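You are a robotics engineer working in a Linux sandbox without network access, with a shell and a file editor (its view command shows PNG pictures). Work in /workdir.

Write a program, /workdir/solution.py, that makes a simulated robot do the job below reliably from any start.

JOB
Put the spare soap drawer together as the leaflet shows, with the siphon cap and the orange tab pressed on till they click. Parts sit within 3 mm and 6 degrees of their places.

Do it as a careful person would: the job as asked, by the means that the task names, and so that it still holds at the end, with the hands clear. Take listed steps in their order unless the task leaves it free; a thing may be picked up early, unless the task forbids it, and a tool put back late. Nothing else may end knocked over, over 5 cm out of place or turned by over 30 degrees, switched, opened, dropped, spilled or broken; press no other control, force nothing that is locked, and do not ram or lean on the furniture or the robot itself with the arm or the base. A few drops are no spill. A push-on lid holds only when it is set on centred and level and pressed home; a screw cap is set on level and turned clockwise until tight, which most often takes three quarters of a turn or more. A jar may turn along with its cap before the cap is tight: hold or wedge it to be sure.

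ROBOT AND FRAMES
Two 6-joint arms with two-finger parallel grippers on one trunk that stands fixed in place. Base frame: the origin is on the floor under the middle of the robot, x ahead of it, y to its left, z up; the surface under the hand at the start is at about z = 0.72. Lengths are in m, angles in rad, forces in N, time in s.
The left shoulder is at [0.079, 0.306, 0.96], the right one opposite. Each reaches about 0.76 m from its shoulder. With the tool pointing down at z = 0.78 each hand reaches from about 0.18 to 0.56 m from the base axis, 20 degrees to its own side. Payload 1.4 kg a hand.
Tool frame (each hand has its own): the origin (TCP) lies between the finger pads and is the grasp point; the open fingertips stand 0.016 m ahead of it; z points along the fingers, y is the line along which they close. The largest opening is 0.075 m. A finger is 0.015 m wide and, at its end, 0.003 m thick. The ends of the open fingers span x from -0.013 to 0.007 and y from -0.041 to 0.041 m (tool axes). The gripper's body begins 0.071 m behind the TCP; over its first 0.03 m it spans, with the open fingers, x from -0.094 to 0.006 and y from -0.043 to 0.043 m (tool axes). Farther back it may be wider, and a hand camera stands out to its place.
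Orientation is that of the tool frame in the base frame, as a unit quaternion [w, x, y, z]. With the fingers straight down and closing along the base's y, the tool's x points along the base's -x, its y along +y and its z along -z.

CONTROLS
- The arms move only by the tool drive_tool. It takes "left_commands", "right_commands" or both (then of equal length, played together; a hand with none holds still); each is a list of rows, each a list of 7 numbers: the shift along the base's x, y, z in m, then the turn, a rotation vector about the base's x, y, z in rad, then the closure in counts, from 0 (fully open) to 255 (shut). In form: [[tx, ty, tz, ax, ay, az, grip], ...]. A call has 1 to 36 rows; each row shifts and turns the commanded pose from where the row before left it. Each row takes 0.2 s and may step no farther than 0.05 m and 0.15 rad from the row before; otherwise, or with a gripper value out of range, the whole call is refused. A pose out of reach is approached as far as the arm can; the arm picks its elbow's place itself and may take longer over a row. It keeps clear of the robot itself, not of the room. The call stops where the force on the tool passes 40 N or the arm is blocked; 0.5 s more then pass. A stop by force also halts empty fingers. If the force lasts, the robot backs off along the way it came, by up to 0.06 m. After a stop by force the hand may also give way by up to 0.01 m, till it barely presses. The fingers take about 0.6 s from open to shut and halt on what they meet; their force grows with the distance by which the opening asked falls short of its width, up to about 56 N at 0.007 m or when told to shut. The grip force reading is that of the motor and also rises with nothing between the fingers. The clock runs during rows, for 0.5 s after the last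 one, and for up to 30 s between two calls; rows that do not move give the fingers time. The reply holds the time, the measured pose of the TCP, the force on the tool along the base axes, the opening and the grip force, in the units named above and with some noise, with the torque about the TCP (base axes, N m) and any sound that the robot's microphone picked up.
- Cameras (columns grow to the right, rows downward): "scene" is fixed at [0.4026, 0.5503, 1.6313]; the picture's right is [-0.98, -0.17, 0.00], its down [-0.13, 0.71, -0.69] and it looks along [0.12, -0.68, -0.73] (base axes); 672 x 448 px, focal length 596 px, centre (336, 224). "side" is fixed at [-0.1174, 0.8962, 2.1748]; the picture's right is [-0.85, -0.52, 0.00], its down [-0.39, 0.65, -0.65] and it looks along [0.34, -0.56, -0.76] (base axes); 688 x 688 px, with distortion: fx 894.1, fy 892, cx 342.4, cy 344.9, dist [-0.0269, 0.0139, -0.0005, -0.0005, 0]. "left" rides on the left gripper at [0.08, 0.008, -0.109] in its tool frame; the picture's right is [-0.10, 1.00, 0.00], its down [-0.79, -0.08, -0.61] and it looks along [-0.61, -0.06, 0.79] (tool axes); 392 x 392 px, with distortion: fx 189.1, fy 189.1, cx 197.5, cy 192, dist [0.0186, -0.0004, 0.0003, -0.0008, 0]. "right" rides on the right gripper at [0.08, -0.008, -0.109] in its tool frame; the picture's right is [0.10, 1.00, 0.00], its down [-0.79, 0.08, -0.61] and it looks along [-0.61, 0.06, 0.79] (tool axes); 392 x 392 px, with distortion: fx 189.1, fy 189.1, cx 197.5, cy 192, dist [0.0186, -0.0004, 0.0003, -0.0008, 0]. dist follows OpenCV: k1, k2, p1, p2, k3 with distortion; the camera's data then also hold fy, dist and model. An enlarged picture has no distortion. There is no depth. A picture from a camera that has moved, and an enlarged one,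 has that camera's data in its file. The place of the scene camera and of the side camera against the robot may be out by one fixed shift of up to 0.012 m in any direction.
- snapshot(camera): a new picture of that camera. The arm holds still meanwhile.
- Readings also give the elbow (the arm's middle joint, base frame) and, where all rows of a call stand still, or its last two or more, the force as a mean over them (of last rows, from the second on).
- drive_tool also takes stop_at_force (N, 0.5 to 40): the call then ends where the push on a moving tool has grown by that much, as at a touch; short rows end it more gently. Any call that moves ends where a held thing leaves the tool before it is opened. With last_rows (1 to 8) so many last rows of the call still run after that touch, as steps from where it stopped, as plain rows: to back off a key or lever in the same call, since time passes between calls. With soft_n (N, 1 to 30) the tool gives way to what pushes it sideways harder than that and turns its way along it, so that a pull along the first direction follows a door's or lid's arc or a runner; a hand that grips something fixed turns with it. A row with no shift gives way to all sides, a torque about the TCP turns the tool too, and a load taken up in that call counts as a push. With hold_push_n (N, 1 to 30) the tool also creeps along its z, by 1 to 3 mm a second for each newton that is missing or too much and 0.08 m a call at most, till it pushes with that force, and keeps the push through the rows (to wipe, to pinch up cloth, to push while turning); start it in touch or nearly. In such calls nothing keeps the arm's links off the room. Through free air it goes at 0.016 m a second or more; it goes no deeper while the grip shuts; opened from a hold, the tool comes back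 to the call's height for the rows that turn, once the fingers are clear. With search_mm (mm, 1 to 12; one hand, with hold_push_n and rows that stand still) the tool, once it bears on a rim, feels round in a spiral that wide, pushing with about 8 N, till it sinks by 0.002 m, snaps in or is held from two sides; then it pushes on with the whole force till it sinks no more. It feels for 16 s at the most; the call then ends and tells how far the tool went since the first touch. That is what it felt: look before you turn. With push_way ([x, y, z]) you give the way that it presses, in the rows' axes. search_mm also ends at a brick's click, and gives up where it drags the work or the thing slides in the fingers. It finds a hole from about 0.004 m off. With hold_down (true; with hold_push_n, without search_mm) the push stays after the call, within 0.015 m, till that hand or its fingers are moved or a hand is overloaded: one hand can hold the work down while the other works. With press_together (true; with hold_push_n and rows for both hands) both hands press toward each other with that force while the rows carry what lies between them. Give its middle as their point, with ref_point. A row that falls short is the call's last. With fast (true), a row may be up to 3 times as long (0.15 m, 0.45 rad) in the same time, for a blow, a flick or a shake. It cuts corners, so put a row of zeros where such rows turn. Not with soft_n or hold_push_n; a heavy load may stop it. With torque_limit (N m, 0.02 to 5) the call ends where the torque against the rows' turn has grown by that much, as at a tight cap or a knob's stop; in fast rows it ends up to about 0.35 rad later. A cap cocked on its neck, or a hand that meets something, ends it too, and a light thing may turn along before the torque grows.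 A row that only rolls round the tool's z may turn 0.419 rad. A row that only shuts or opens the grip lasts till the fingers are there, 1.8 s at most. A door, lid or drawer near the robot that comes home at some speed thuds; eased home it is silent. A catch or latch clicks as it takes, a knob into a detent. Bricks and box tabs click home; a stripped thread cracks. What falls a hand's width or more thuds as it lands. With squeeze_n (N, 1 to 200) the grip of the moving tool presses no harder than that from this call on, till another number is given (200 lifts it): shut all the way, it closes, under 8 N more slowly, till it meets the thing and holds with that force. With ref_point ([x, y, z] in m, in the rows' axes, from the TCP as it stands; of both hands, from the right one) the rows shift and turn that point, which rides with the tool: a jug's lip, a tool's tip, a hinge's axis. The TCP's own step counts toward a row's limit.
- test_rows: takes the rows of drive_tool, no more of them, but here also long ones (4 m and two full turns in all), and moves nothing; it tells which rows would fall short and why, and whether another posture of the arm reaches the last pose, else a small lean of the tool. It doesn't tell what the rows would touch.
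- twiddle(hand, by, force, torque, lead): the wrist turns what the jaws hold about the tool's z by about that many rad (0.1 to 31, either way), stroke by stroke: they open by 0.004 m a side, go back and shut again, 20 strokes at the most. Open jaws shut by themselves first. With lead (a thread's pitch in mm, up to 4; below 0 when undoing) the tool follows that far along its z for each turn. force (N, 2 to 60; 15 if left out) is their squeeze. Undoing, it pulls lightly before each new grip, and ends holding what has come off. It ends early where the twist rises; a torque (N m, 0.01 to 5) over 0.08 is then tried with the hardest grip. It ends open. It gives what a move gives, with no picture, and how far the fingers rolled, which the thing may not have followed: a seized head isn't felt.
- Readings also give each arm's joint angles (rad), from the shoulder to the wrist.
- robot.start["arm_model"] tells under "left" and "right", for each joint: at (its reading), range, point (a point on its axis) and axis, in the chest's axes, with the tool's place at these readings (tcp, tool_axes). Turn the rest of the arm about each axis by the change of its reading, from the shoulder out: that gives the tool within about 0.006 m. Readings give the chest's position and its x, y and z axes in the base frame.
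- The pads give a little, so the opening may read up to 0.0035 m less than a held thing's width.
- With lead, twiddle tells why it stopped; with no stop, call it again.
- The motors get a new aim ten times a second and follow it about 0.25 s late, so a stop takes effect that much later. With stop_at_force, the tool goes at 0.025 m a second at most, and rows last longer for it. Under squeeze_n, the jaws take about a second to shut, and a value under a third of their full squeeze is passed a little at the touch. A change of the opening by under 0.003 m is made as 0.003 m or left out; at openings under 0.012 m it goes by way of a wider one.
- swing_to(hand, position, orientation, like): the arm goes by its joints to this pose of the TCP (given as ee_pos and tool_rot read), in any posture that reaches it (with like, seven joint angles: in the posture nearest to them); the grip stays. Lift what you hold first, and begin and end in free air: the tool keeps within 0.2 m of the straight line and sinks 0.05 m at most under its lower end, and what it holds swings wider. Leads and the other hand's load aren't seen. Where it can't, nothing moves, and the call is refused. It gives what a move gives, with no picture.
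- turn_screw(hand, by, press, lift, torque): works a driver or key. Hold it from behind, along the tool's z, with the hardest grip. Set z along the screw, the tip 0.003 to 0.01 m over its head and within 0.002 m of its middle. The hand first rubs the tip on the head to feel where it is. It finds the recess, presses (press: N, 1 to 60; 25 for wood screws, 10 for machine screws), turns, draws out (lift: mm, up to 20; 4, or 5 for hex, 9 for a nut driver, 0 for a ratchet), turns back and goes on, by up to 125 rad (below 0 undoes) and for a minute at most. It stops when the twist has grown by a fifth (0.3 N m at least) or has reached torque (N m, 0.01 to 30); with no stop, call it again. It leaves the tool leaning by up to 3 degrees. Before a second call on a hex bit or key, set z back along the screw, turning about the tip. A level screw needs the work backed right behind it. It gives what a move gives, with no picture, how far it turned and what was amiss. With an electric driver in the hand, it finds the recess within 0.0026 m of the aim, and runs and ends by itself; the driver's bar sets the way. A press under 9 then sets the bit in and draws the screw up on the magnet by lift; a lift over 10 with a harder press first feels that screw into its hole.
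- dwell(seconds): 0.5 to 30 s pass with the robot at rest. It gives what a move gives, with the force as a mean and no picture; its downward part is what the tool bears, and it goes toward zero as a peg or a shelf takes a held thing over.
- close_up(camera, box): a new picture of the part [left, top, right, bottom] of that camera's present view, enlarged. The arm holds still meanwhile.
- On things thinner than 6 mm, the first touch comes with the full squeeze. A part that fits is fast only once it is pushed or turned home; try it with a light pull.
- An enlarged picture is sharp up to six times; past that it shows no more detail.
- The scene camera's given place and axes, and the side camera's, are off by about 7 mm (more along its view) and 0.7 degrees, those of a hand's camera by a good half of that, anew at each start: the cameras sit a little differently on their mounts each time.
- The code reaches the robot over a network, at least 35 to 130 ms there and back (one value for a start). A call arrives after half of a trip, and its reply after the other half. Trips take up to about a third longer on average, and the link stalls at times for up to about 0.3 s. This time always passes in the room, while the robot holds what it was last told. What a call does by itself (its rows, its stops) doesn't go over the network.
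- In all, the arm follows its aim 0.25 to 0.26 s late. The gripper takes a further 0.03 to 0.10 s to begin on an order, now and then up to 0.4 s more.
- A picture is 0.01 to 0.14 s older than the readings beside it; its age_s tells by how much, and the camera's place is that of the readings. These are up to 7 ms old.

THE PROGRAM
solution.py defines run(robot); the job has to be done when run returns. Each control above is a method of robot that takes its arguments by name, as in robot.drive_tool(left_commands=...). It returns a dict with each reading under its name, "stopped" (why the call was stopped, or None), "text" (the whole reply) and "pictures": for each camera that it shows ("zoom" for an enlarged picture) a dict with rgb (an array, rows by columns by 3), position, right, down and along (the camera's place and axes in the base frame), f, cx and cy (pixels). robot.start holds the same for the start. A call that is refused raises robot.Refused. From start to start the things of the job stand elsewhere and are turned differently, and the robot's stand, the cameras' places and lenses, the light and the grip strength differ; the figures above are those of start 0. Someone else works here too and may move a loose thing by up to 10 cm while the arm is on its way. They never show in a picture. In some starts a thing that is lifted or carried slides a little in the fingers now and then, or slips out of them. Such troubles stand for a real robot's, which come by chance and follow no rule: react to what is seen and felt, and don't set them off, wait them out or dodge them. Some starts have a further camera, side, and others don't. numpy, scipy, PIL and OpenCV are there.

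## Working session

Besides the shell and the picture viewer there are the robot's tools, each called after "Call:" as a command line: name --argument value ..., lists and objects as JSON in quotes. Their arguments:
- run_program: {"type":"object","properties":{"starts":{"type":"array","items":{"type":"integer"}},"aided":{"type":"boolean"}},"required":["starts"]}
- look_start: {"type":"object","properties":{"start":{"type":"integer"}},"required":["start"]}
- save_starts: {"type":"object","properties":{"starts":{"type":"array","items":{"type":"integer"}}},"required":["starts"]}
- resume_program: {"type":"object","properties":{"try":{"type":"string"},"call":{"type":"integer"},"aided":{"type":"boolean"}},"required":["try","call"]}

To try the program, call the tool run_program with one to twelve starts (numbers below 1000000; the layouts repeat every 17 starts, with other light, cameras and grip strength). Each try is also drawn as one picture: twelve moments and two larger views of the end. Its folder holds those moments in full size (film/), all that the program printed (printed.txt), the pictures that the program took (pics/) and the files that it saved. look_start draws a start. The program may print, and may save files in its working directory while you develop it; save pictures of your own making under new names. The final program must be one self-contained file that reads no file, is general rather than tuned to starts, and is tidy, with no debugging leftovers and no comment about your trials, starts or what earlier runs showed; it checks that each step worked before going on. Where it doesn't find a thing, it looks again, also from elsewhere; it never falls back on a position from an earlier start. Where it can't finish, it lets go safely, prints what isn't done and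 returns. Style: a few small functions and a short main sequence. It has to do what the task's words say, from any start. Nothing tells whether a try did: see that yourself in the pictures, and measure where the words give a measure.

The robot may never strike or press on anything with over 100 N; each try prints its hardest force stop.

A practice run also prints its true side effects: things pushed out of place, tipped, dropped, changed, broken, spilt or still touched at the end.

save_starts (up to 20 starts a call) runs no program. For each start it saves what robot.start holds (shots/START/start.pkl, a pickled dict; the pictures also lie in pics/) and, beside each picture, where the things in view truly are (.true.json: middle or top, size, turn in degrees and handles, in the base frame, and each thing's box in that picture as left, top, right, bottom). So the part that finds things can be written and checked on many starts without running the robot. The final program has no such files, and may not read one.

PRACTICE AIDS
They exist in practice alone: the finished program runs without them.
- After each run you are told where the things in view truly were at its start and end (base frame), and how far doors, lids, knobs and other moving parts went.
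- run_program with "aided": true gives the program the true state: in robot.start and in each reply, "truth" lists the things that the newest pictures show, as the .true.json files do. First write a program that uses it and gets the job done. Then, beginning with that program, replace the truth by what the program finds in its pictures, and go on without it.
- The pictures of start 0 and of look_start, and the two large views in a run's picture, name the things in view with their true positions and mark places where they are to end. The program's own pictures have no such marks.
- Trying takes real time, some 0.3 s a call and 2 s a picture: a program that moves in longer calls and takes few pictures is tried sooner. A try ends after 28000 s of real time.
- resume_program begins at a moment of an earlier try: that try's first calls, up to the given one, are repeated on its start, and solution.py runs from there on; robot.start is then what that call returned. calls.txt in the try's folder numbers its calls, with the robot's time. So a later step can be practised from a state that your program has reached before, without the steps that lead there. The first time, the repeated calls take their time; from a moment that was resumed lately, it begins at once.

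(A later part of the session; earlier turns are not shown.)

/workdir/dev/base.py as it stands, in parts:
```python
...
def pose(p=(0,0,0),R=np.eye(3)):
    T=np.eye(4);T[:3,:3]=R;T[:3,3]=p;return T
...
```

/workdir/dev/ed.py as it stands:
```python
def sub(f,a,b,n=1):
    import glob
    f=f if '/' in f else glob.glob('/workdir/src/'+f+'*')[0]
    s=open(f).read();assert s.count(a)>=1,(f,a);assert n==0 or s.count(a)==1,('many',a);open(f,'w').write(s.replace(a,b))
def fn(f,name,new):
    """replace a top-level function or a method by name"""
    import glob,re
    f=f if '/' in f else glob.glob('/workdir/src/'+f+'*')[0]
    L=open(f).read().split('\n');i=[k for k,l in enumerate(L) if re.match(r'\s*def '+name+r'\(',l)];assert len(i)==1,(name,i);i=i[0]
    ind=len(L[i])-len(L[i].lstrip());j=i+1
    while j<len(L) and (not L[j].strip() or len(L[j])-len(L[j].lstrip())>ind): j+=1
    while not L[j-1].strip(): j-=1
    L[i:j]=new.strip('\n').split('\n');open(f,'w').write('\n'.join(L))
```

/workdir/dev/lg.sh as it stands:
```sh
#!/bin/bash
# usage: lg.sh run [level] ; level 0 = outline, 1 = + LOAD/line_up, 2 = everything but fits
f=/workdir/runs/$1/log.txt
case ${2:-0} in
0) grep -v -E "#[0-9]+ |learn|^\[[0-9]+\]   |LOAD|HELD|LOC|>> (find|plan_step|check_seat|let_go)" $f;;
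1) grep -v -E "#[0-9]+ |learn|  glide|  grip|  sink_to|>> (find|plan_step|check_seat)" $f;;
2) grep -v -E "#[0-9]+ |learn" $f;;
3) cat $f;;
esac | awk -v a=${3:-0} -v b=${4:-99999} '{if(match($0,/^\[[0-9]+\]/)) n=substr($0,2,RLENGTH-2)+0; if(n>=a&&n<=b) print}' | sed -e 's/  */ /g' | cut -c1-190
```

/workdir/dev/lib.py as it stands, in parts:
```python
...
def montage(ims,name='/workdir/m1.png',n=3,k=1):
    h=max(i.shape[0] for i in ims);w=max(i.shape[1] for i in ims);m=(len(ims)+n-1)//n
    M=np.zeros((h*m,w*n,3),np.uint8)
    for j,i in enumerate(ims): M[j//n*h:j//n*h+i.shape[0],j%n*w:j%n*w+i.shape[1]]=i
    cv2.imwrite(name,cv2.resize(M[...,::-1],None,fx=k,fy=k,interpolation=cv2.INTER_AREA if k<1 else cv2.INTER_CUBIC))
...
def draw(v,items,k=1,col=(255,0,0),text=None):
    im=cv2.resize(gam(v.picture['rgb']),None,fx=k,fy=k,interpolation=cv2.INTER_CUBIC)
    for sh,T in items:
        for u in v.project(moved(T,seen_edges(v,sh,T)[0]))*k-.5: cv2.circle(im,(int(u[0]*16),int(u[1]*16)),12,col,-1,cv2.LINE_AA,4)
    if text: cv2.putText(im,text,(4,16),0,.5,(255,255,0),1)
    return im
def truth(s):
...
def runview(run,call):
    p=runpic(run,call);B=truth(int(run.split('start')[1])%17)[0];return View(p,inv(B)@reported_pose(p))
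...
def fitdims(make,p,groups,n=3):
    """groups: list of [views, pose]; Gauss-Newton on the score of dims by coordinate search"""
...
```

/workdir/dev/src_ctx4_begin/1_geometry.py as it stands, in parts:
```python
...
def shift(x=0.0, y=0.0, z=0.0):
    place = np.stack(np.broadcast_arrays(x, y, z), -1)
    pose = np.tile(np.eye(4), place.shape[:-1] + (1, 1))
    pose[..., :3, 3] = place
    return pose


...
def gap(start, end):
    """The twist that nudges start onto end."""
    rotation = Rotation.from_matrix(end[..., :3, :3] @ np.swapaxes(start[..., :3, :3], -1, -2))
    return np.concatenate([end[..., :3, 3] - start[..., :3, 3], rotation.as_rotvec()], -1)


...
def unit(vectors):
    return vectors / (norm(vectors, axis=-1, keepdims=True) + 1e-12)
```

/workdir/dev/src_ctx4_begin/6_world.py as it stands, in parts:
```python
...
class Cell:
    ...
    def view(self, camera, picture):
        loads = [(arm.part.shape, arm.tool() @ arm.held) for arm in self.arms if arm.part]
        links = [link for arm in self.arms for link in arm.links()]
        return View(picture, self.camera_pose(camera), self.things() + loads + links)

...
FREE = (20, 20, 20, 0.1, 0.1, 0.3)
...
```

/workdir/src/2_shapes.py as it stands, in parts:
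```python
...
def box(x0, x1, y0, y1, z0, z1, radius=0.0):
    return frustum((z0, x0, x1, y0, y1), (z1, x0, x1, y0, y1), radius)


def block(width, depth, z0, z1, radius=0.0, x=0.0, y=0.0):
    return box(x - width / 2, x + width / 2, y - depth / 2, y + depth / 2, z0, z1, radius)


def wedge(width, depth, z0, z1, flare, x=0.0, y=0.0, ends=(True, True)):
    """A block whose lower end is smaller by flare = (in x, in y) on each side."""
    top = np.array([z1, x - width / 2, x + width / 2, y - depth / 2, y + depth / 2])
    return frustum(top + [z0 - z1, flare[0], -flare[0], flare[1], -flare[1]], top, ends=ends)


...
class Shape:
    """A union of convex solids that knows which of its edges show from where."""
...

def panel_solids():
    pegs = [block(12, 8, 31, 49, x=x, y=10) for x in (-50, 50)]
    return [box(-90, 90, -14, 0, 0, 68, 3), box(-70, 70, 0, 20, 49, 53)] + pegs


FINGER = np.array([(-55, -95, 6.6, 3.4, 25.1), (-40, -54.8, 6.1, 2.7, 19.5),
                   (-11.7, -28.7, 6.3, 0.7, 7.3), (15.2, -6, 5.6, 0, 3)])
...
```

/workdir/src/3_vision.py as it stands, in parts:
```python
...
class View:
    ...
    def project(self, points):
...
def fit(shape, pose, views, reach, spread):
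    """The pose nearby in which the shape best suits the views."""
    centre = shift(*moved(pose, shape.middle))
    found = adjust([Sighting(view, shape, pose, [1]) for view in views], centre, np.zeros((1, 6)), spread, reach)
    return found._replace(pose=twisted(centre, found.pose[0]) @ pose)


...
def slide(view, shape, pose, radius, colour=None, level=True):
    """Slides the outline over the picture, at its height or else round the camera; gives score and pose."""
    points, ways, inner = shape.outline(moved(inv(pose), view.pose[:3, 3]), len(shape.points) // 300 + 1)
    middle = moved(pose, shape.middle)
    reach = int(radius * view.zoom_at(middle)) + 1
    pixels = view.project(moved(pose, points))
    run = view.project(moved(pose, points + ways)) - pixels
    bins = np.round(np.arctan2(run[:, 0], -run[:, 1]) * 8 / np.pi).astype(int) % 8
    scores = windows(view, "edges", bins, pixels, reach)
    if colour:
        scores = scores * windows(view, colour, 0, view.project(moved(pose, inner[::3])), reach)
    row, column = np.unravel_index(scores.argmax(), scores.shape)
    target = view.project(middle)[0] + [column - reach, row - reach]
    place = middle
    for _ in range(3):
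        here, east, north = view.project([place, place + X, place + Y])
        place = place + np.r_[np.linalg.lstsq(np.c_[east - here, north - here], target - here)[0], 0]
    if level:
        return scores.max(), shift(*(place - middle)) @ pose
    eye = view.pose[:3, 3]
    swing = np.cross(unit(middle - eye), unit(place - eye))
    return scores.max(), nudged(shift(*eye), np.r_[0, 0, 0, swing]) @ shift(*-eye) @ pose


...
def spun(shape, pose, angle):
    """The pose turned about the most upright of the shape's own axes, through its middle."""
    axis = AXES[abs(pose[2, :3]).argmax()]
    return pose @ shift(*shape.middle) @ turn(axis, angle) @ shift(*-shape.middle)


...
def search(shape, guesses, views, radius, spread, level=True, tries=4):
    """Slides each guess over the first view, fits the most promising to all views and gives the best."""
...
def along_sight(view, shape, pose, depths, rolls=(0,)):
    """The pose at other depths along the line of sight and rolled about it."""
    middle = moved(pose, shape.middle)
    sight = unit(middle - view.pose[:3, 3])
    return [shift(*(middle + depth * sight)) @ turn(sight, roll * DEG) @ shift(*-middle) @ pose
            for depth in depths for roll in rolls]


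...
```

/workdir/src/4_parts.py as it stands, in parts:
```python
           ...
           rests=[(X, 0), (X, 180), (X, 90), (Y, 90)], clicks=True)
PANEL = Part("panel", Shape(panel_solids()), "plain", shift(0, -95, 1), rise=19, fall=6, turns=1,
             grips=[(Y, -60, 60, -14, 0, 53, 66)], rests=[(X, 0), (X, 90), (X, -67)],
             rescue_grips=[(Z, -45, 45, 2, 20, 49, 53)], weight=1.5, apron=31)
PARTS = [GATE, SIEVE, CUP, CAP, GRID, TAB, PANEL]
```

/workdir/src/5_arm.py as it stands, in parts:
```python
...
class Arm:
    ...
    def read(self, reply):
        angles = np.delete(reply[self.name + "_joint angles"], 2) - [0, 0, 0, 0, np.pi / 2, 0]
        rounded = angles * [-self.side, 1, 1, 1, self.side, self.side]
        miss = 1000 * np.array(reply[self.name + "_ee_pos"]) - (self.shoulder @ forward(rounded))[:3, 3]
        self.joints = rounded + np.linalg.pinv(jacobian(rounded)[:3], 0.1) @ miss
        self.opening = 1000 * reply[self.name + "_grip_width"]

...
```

View /workdir/m1.png

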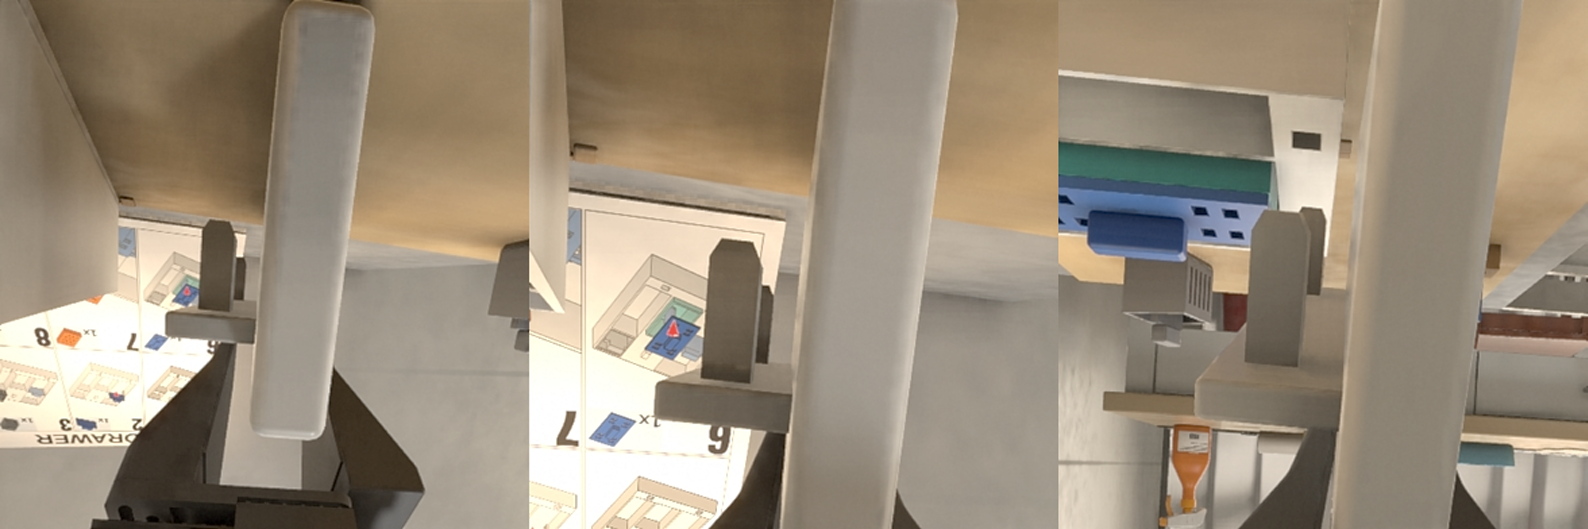

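```bash
cd /workdir && cp -r src dev/src_ctx5_begin && python3 - <<'E'
exec(open('dev/ed.py').read())
sub('3','''    place = middle
    for _ in range(3):
        here, east, north = view.project([place, place + X, place + Y])
        place = place + np.r_[np.linalg.lstsq(np.c_[east - here, north - here], target - here)[0], 0]
    if level:
        return scores.max(), shift(*(place - middle)) @ pose
    eye = view.pose[:3, 3]
''','''    place, eye = middle, view.pose[:3, 3]
    ways = AXES[:2] if level and unit(eye - middle)[2] > 0.4 else view.pose[:3, :2].T
    for _ in range(3):
        here, *beside = view.project([place, *(place + ways)])
        place = place + np.linalg.lstsq(np.transpose(beside - here), target - here)[0] @ ways
    if level:
        return scores.max(), shift(*(place - middle)) @ pose
''')
E
cat > dev/t1.py <<'E'
exec(open('/workdir/dev/lib.py').read())
def make(py=10.,pw=8,ly=20,lz0=49,lz1=53,pz=31,ch=3,cw=1.5,px=12,lx=70,h=68,r=3):
    pegs=[s for x in (-50,50) for s in (block(px,pw,pz+ch,lz0,x=x,y=py),wedge(px,pw,pz,pz+ch,(cw,cw),x,py,(True,False)))]
    return [box(-90,90,-14,0,0,h,r),box(-lx,lx,0,ly,lz0,lz1)]+pegs
sh=Shape(make());P=truth(2)[1]['panel'];G=[];ims=[]
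for c in (280,286,288,293,296,300,304,307):
    v=runview('020_start2',c)
    r=max((search(sh,along_sight(v,sh,spun(sh,P,f),(-8,0,8),(-5,0,5)),[v],15,FREE,level=False) for f in (0,np.pi)),key=evidence);print(c,r.score,r.count)
    G.append([[v],r.pose]);rel=inv(v.pose)@r.pose
for c in (310,314):
    v=runview('020_start2',c);r=search(sh,along_sight(v,sh,v.pose@rel,(-4,0,4),(-3,0,3)),[v],8,FREE,level=False);print(c,r.score,r.count);G.append([[v],r.pose])
p=fitdims(make,[10,8,20,49,53,31,3,1.5,12,70,68,3],G)
sh=Shape(make(*p))
montage([draw(g[0][0],[(sh,fit(sh,g[1],g[0],.6,FREE).pose)]) for g in G],n=5,k=.8)
E
python3 dev/t1.py
```

```text
280 0.8564362 301
286 0.6690799 235
288 0.6398258 194
293 0.63932514 212
296 0.6256932 161
300 0.6485729 206
304 0.68413585 162
307 0.6945001 186
310 0.56096387 141
314 0.50114465 168
1 [11.   8.  20.  49.  54.  31.   3.   1.5 12.  70.  69.   3. ] -0.557
0.5 [11.   8.  20.  49.  54.  31.   3.   1.5 13.  70.  69.   3. ] -0.559
0.25 [10.75  8.   20.   49.   54.   31.    3.    2.   13.   70.   69.    3.  ] -0.56
```

View /workdir/m1.png

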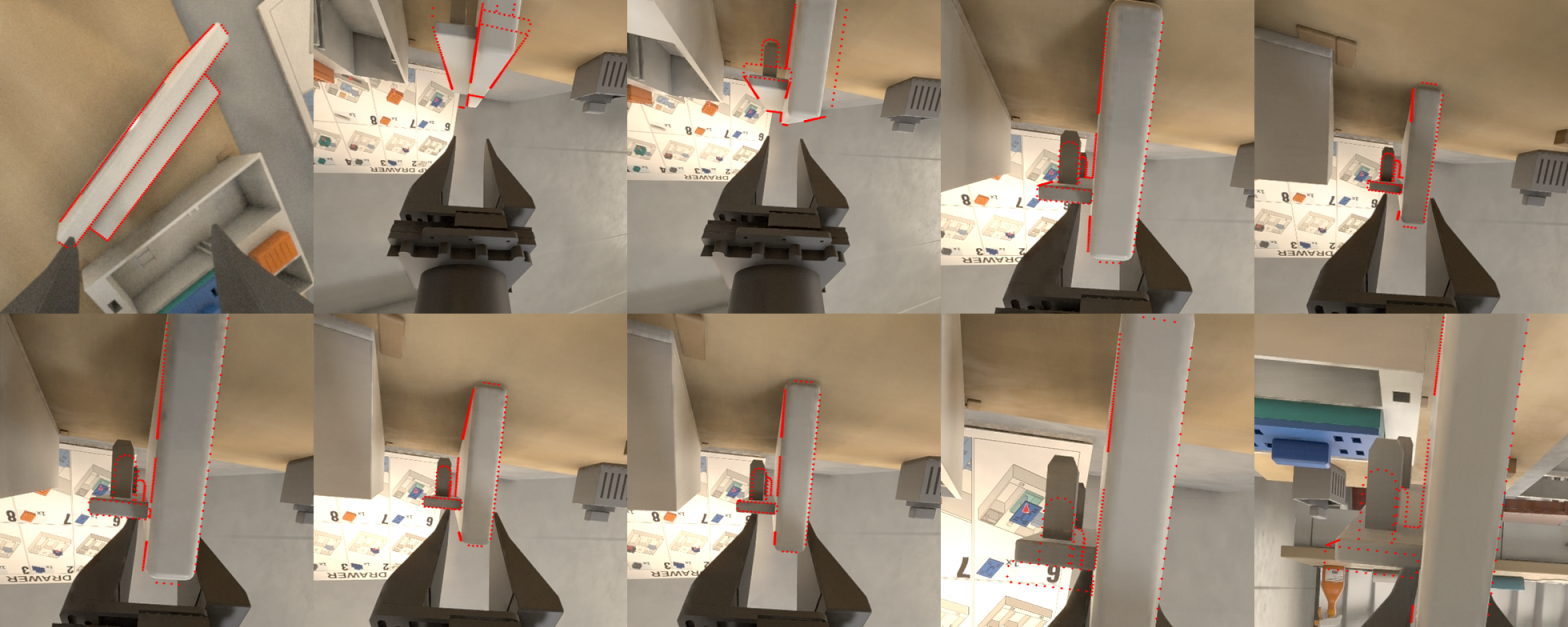

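```bash
cd /workdir && cat > dev/t1.py <<'E'
exec(open('/workdir/dev/lib.py').read())
SAMPLE_STEP=1.
def make(py=10.6,pw=8,ly=20,lz0=49,lz1=53,pz=27,ch=3,cw=1.5,px=12,lx=70,h=68,r=3):
    pegs=[s for x in (-50,50) for s in (block(px,pw,pz+ch,lz0,x=x,y=py),wedge(px,pw,pz,pz+ch,(cw,cw),x,py,(True,False)))]
    return [box(-90,90,-14,0,0,h,r),box(-lx,lx,0,ly,lz0,lz1)]+pegs
sh=Shape(make());P=truth(2)[1]['panel'];G=[];ims=[]
v=runview('020_start2',304)
r=max((search(sh,along_sight(v,sh,spun(sh,P,f),(-8,0,8),(-5,0,5)),[v],15,FREE,level=False) for f in (0,np.pi)),key=evidence);P=r.pose
for c in (286,288,293,296,300,304,307):
    v=runview('020_start2',c)
    r=search(sh,[P],[v],4,FREE);print(c,r.score,r.count,gap(P,r.pose))
    G.append([[v],r.pose]);rel=inv(v.pose)@r.pose
for c in (310,314):
    v=runview('020_start2',c);r=search(sh,along_sight(v,sh,v.pose@rel,(-4,0,4),(-3,0,3)),[v],8,FREE);print(c,r.score,r.count);G.append([[v],r.pose])
p=fitdims(make,[10.6,8,20,49,53,27,3,1.5,12,70,68,3],G)
sh=Shape(make(*p))
montage([draw(g[0][0],[(sh,fit(sh,g[1],g[0],.6,FREE).pose)]) for g in G],n=5,k=.8)
E
python3 dev/t1.py
```

```text
286 0.80691767 399 [-0.49  3.8   1.26 -0.01 -0.01  0.01]
288 0.79306704 403 [-0.31  3.69  0.88 -0.01 -0.01  0.01]
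293 0.7236413 470 [ 0.27  3.97 -0.14 -0.02 -0.01  0.  ]
296 0.75431937 341 [ 0.53 -0.94 -0.15 -0.01 -0.    0.  ]
300 0.72798514 437 [-0.03  0.19 -0.05 -0.02 -0.01  0.  ]
304 0.7998034 357 [ 0. -0. -0. -0. -0. -0.]
307 0.628955 338 [-1.22 -8.43 -1.11 -0.03 -0.01  0.06]
310 0.82084054 360
314 0.44340372 299
1 [10.6  8.  20.  48.  54.  26.   4.   1.5 15.  72.  68.   3. ] -0.607
0.5 [10.6  8.  19.5 48.5 54.  27.   3.5  1.  15.  71.5 68.   3.5] -0.632
0.25 [10.6   7.75 19.25 48.5  54.   27.    3.25  1.25 15.25 71.   68.    3.75] -0.654
```

View /workdir/m1.png

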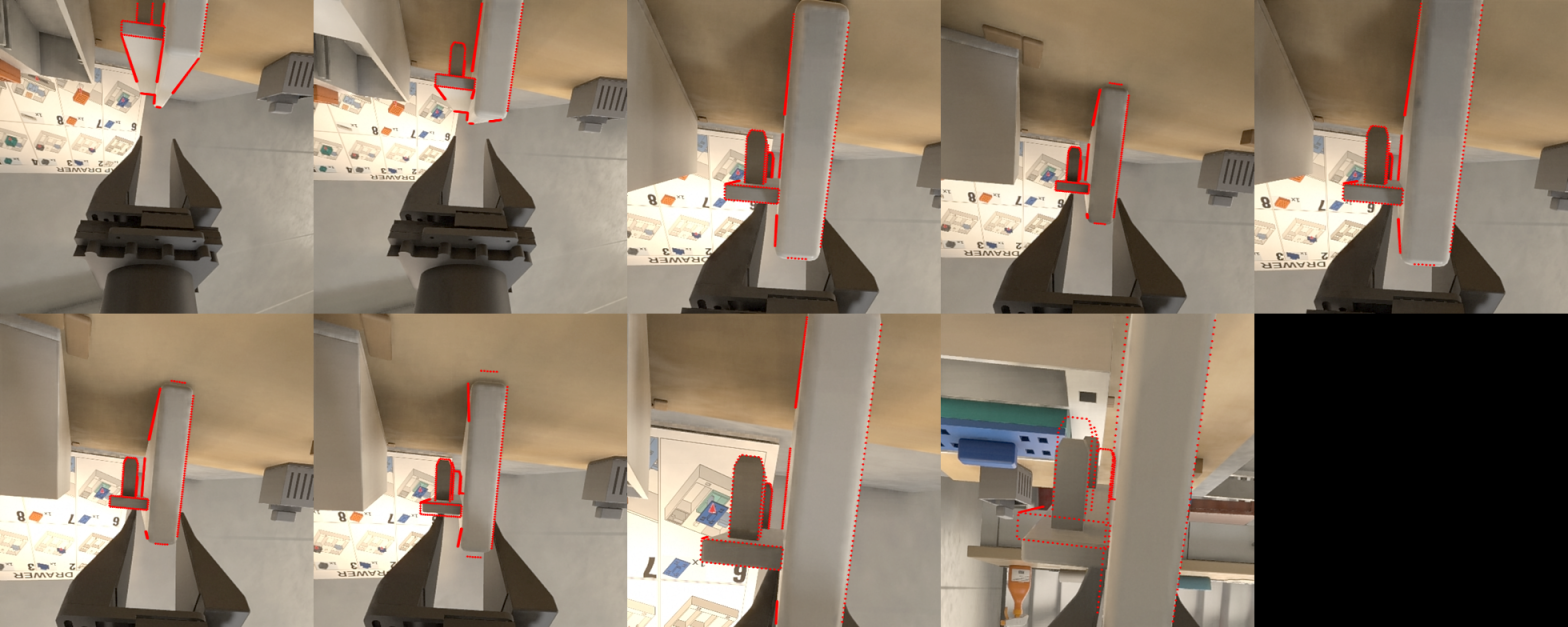

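```bash
cd /workdir && python3 - <<'E'
exec(open('dev/ed.py').read())
fn('2','panel_solids','''
def panel_solids():
    pegs = [block(12, 8, 30, 48.5, x=x, y=10.6) for x in (-50, 50)]
    tips = [wedge(12, 8, 27, 30, (1.3, 1.3), x, 10.6, (True, False)) for x in (-50, 50)]
    return [box(-90, 90, -14, 0, 0, 68, 3), box(-70, 70, 0, 19.6, 48.5, 53.7)] + pegs + tips
''')
sub('4','shift(0, -95, 1), rise=19, fall=6','shift(0, -95.6, 1.5), rise=21.5, fall=6')
sub('4','apron=31','apron=27')
sub('4','(Y, -60, 60, -14, 0, 53, 66)','(Y, -60, 60, -14, 0, 54, 66)')
sub('4','(Z, -45, 45, 2, 20, 49, 53)','(Z, -45, 45, 2, 19.6, 48.5, 53.7)')
E
dev/lg.sh 020_start2 2 83 250 | grep -v -E "HELD|LOC"
```

```text
[83] >> seat right
[84] glide calls 1 by [ 0. 0. 60.] miss [ 1.1 -1.5 -1.2 -0.4 0. -0.1]
[90] LOAD cup vs entry [ 1.4 -2.5 27.7 -0.5 -0.1 -0.2]
[91] glide calls 1 by [ -1.3 2. -15.7] miss [ 1.4 -1.4 -0.8 -0.5 -0.2 -0.2]
[96] line_up calls 5 miss 0.82 h 2.1 q [ 0.52 0.94 1.05 0.76 -0.34 -0.66]
[100] LOAD cup vs entry [-0.4 -0.6 1.8 -0.2 0.3 -0.1]
[101] sink_to calls 1 by 17.2 short 1.0
[104] sink_to calls 1 by 15.3 short -2.0
[106] line_up calls 6 miss 0.74 h -0.4 q [ 0.52 0.94 1.05 0.75 -0.34 -0.65]
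[110] LOAD cup vs entry [-0.6 -0.1 -0.3 -0.2 0.2 0. ]
[111] glide calls 1 by [ 0.4 -0. 12.3] miss [-0.4 -0.7 0.6 0. 0. 0. ]
[111] sink_to calls 0 by 6.4 short -6.4
[119] sink_to calls 1 by 12.4 short -2.4
[123] line_up calls 12 miss 0.51 h 6.2 q [ 0.52 0.93 1.05 0.74 -0.34 -0.65]
[127] LOAD cup vs entry [-1.1 2.8 6.4 0.7 0.7 -0.1]
[128] sink_to calls 1 by 12.6 short -1.3
[132] line_up calls 5 miss 0.62 h 4.8 q [ 0.52 0.93 1.05 0.75 -0.34 -0.65]
[136] LOAD cup vs entry [-0.3 -0.1 4.5 0.2 0.2 0. ]
[137] line_up calls 1 miss 0.80 h 1.3 q [ 0.52 0.94 1.05 0.75 -0.34 -0.65]
[141] LOAD cup vs entry [-0.6 0.5 1.4 0.2 0.2 0.1]
[143] sink_to calls 2 by -10.4 short -0.8
[147] LOAD cup vs entry [ 0.4 -0.5 -9.7 -0.5 -0.3 0.1]
[148] glide calls 1 by [ -0.1 -0. -27.4] miss [ 0.5 1.3 -1.2 -0.2 -0.2 -0.3]
[148] >> let_go right
[149] grip calls 1 67 ->67.6
[150] glide calls 1 by [ 0. 0. 35.] miss [-2.5 1.7 3.2 0.6 0.5 0.1]
[150] >> check_seat right cup
[154] << check_seat cup MISFIT [-0.2 0.3 0.1 -0. 0. 0. ]
[154] ADV grid t=543
[156] >> plan_step grid
[156] << plan_step right tilt 24 w 12.0 cost 1.6 None q [-0.39 0.46 2.28 0.02 0.17 0.4 ]
[156] >> pick grid
[158] grip calls 1 28.0 ->27.5
[163] >> find cap
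[167] << find cap [158.57 -81.37 7.6 ] err [ 1.14 0.08 -0.4 ] -87.3
Trying again: something was moved meanwhile.
[167] ADV grid t=574
[169] >> plan_step grid
[169] << plan_step right tilt 24 w 12.0 cost 1.6 None q [-0.39 0.46 2.28 0.02 0.17 0.4 ]
[169] >> pick grid
[171] grip calls 1 28.0 ->27.5
[175] glide calls 1 by [ -0.5 -1.9 -40.4] miss [ 1.3 1.9 1. 0. -0.3 -0.2]
[177] glide calls 1 by [ -1.9 -2.2 -24.1] miss [ 1.7 1. 0.6 0.1 -0.2 -0.3]
[178] glide calls 1 by [-1.7 -1. -7.6] miss [ 0.9 0.9 -0.1 0.2 -0.1 -0.2]
[178] sink_to calls 0 by 0.1 short -0.1
[180] grip calls 1 0 ->11.3
[181] glide calls 1 by [ 0. 0. 25.] miss [ 0.6 1.9 0.1 0.4 -0.1 -0. ]
[182] >> seat right
[183] glide calls 1 by [ 0. 0. 55.] miss [ 0.3 1.7 0.8 0.1 -0. 0. ]
[188] LOAD grid vs entry [-2.6 -0.9 26.5 0.6 0.4 0.1]
[189] glide calls 1 by [ 2.4 1.1 -14.4] miss [ 1.1 -2.4 -3.7 -0.6 -0.3 0.1]
[190] sink_to calls 1 by 10.7 short 0.4
[192] line_up calls 3 miss 0.52 h 3.3 q [ 0.5 1.07 0.86 0.88 -0.28 -0.65]
[196] LOAD grid vs entry [-0.2 1.2 3.3 0.7 0. 0.1]
[199] sink_to calls 3 by -9.7 short 1.1
[203] LOAD grid vs entry [ 0.1 0.3 -4.8 0. -0.4 0. ]
[203] >> let_go right
[204] grip calls 1 30 ->30.2
[205] glide calls 1 by [ 0. 0. 35.] miss [-0.2 0.9 4.6 0.4 0.3 -0.1]
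[205] >> check_seat right grid
[209] << check_seat grid MISFIT [ 0.3 0.3 0.4 -0. -0.1 -0.1]
[209] ADV tab t=698
[211] >> plan_step tab
[211] << plan_step right tilt 45 w 28.0 cost 2.9 None q [ 0.62 0.45 2.73 -0.74 -0.38 -0.42]
[211] >> pick tab
[214] grip calls 1 44.0 ->44.1
[218] glide calls 1 by [ -0.4 0.5 -83. ] miss [-1.3 -0.9 -2.4 -0.2 -0.3 0.1]
[220] glide calls 1 by [ 0.7 -0. -20.9] miss [-0.5 -0.6 -1.8 -0.3 -0.4 0.1]
[221] glide calls 1 by [ 0.5 0.6 -5.2] miss [ 0. -0.8 -0.3 -0.2 -0.3 -0. ]
[221] sink_to calls 0 by 0.3 short -0.3
[223] grip calls 1 0 ->27.3
[224] glide calls 1 by [ 0. 0. 25.] miss [-1.8 2.9 -1.2 0.1 0.1 -0.2]
[225] >> seat right
[226] glide calls 1 by [ 0. 0. 90.] miss [-0.8 0.7 0.1 -0.1 -0.1 0.1]
[231] LOAD tab vs entry [-1. -0.2 22.6 0.8 0.3 -0.2]
[232] glide calls 1 by [ 0.9 0.5 -10.5] miss [-0.5 1.1 7.6 0.4 0.4 0.1]
[233] line_up calls 1 miss 0.57 h 6.0 q [ 0.45 1.15 0.87 0.46 -0.45 -0.5 ]
[237] LOAD tab vs entry [-0.5 1.6 6.1 0.5 0.7 0.1]
[240] sink_to calls 3 by -15.1 short 2.4
[244] LOAD tab vs entry [ 0.1 -0.1 -6.4 -0.6 0.8 -0.2]
[244] >> let_go right
[245] grip calls 1 46 ->46.1
[246] glide calls 1 by [ 0. 0. 35.] miss [-0.5 0.2 0.2 0.2 0.2 0. ]
[246] >> check_seat right tab
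[250] << check_seat tab MISFIT [ 0.2 0. 1.7 -0.1 0.4 0. ]
[250] ADV tab t=814
```

```bash
cd /workdir && grep -n "BODY" src/*.py dev/debug.py | cut -c1-170; ls runs; cat runs/020_start2/printed.txt | tail -5
```

```text
src/4_parts.py:59:BODY = Shape(body_solids())
src/6_world.py:54:        return [(BODY, np.eye(4)), (FIXTURES, np.eye(4))] + parts
src/6_world.py:147:        rough = search(BODY, guesses, [view], 100, FREE)
src/6_world.py:148:        close = View(cell.shoot(camera, surround(BODY, rough.pose, 15)), cell.cameras[camera])
src/6_world.py:149:        seen = refine(BODY, rough.pose, [close], FREE)
src/6_world.py:186:    view = cell.look(arm.name, surround(BODY, np.eye(4), 25 if arm.sightings else 50))
src/6_world.py:187:    guesses = along_sight(view, BODY, np.eye(4), range(-30, 31, 10), range(-8, 9, 2))
src/6_world.py:188:    seen = search(BODY, guesses, [view], 70, FREE, level=False, tries=5)
src/6_world.py:197:        tools, sights, costs = viewpoints(cell, arm, BODY.middle, (280, 400))
src/9_work.py:10:    seen = fit(BODY, np.eye(4), [view], 1.5, spread)
src/9_work.py:12:        guesses = along_sight(view, BODY, np.eye(4), (-6, 0, 6), (-2, 0, 2))
src/9_work.py:13:        seen = max(seen, search(BODY, guesses, [view], 12, spread, level=False, tries=3), key=evidence)
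src/9_work.py:22:            views.append(anchored(cell.look(camera, np.vstack([surround(shape, pose, 20), BODY.corners])), STEADY))
src/9_work.py:50:    scenery = [(BODY, np.eye(4))] + [(part.shape, cell.poses[part]) for part in cell.done if part is CUP]
dev/debug.py:9:def _name(sh): return next((p.name for p in PARTS if p.shape is sh),'body' if sh is BODY else 'fingers')
002_start4
003_start4
004_start12
004_start14
004_start16
004_start2
004_start3
004_start5
005_start5
006_start3
006_start9
007_start9
008_start3
008_start9
009_start3
009_start9
010_start3
010_start9
011_start3
011_start9
012_start9
013_start3
013_start9
014_start1
014_start5
015_start1
015_start5
016_start1
016_start10
017_start0
017_start1
017_start2
017_start3
017_start4
017_start5
017_start6
017_start7
017_start8
018_start15
018_start3
019_start12
019_start3
020_start12
020_start2
020_start6
```

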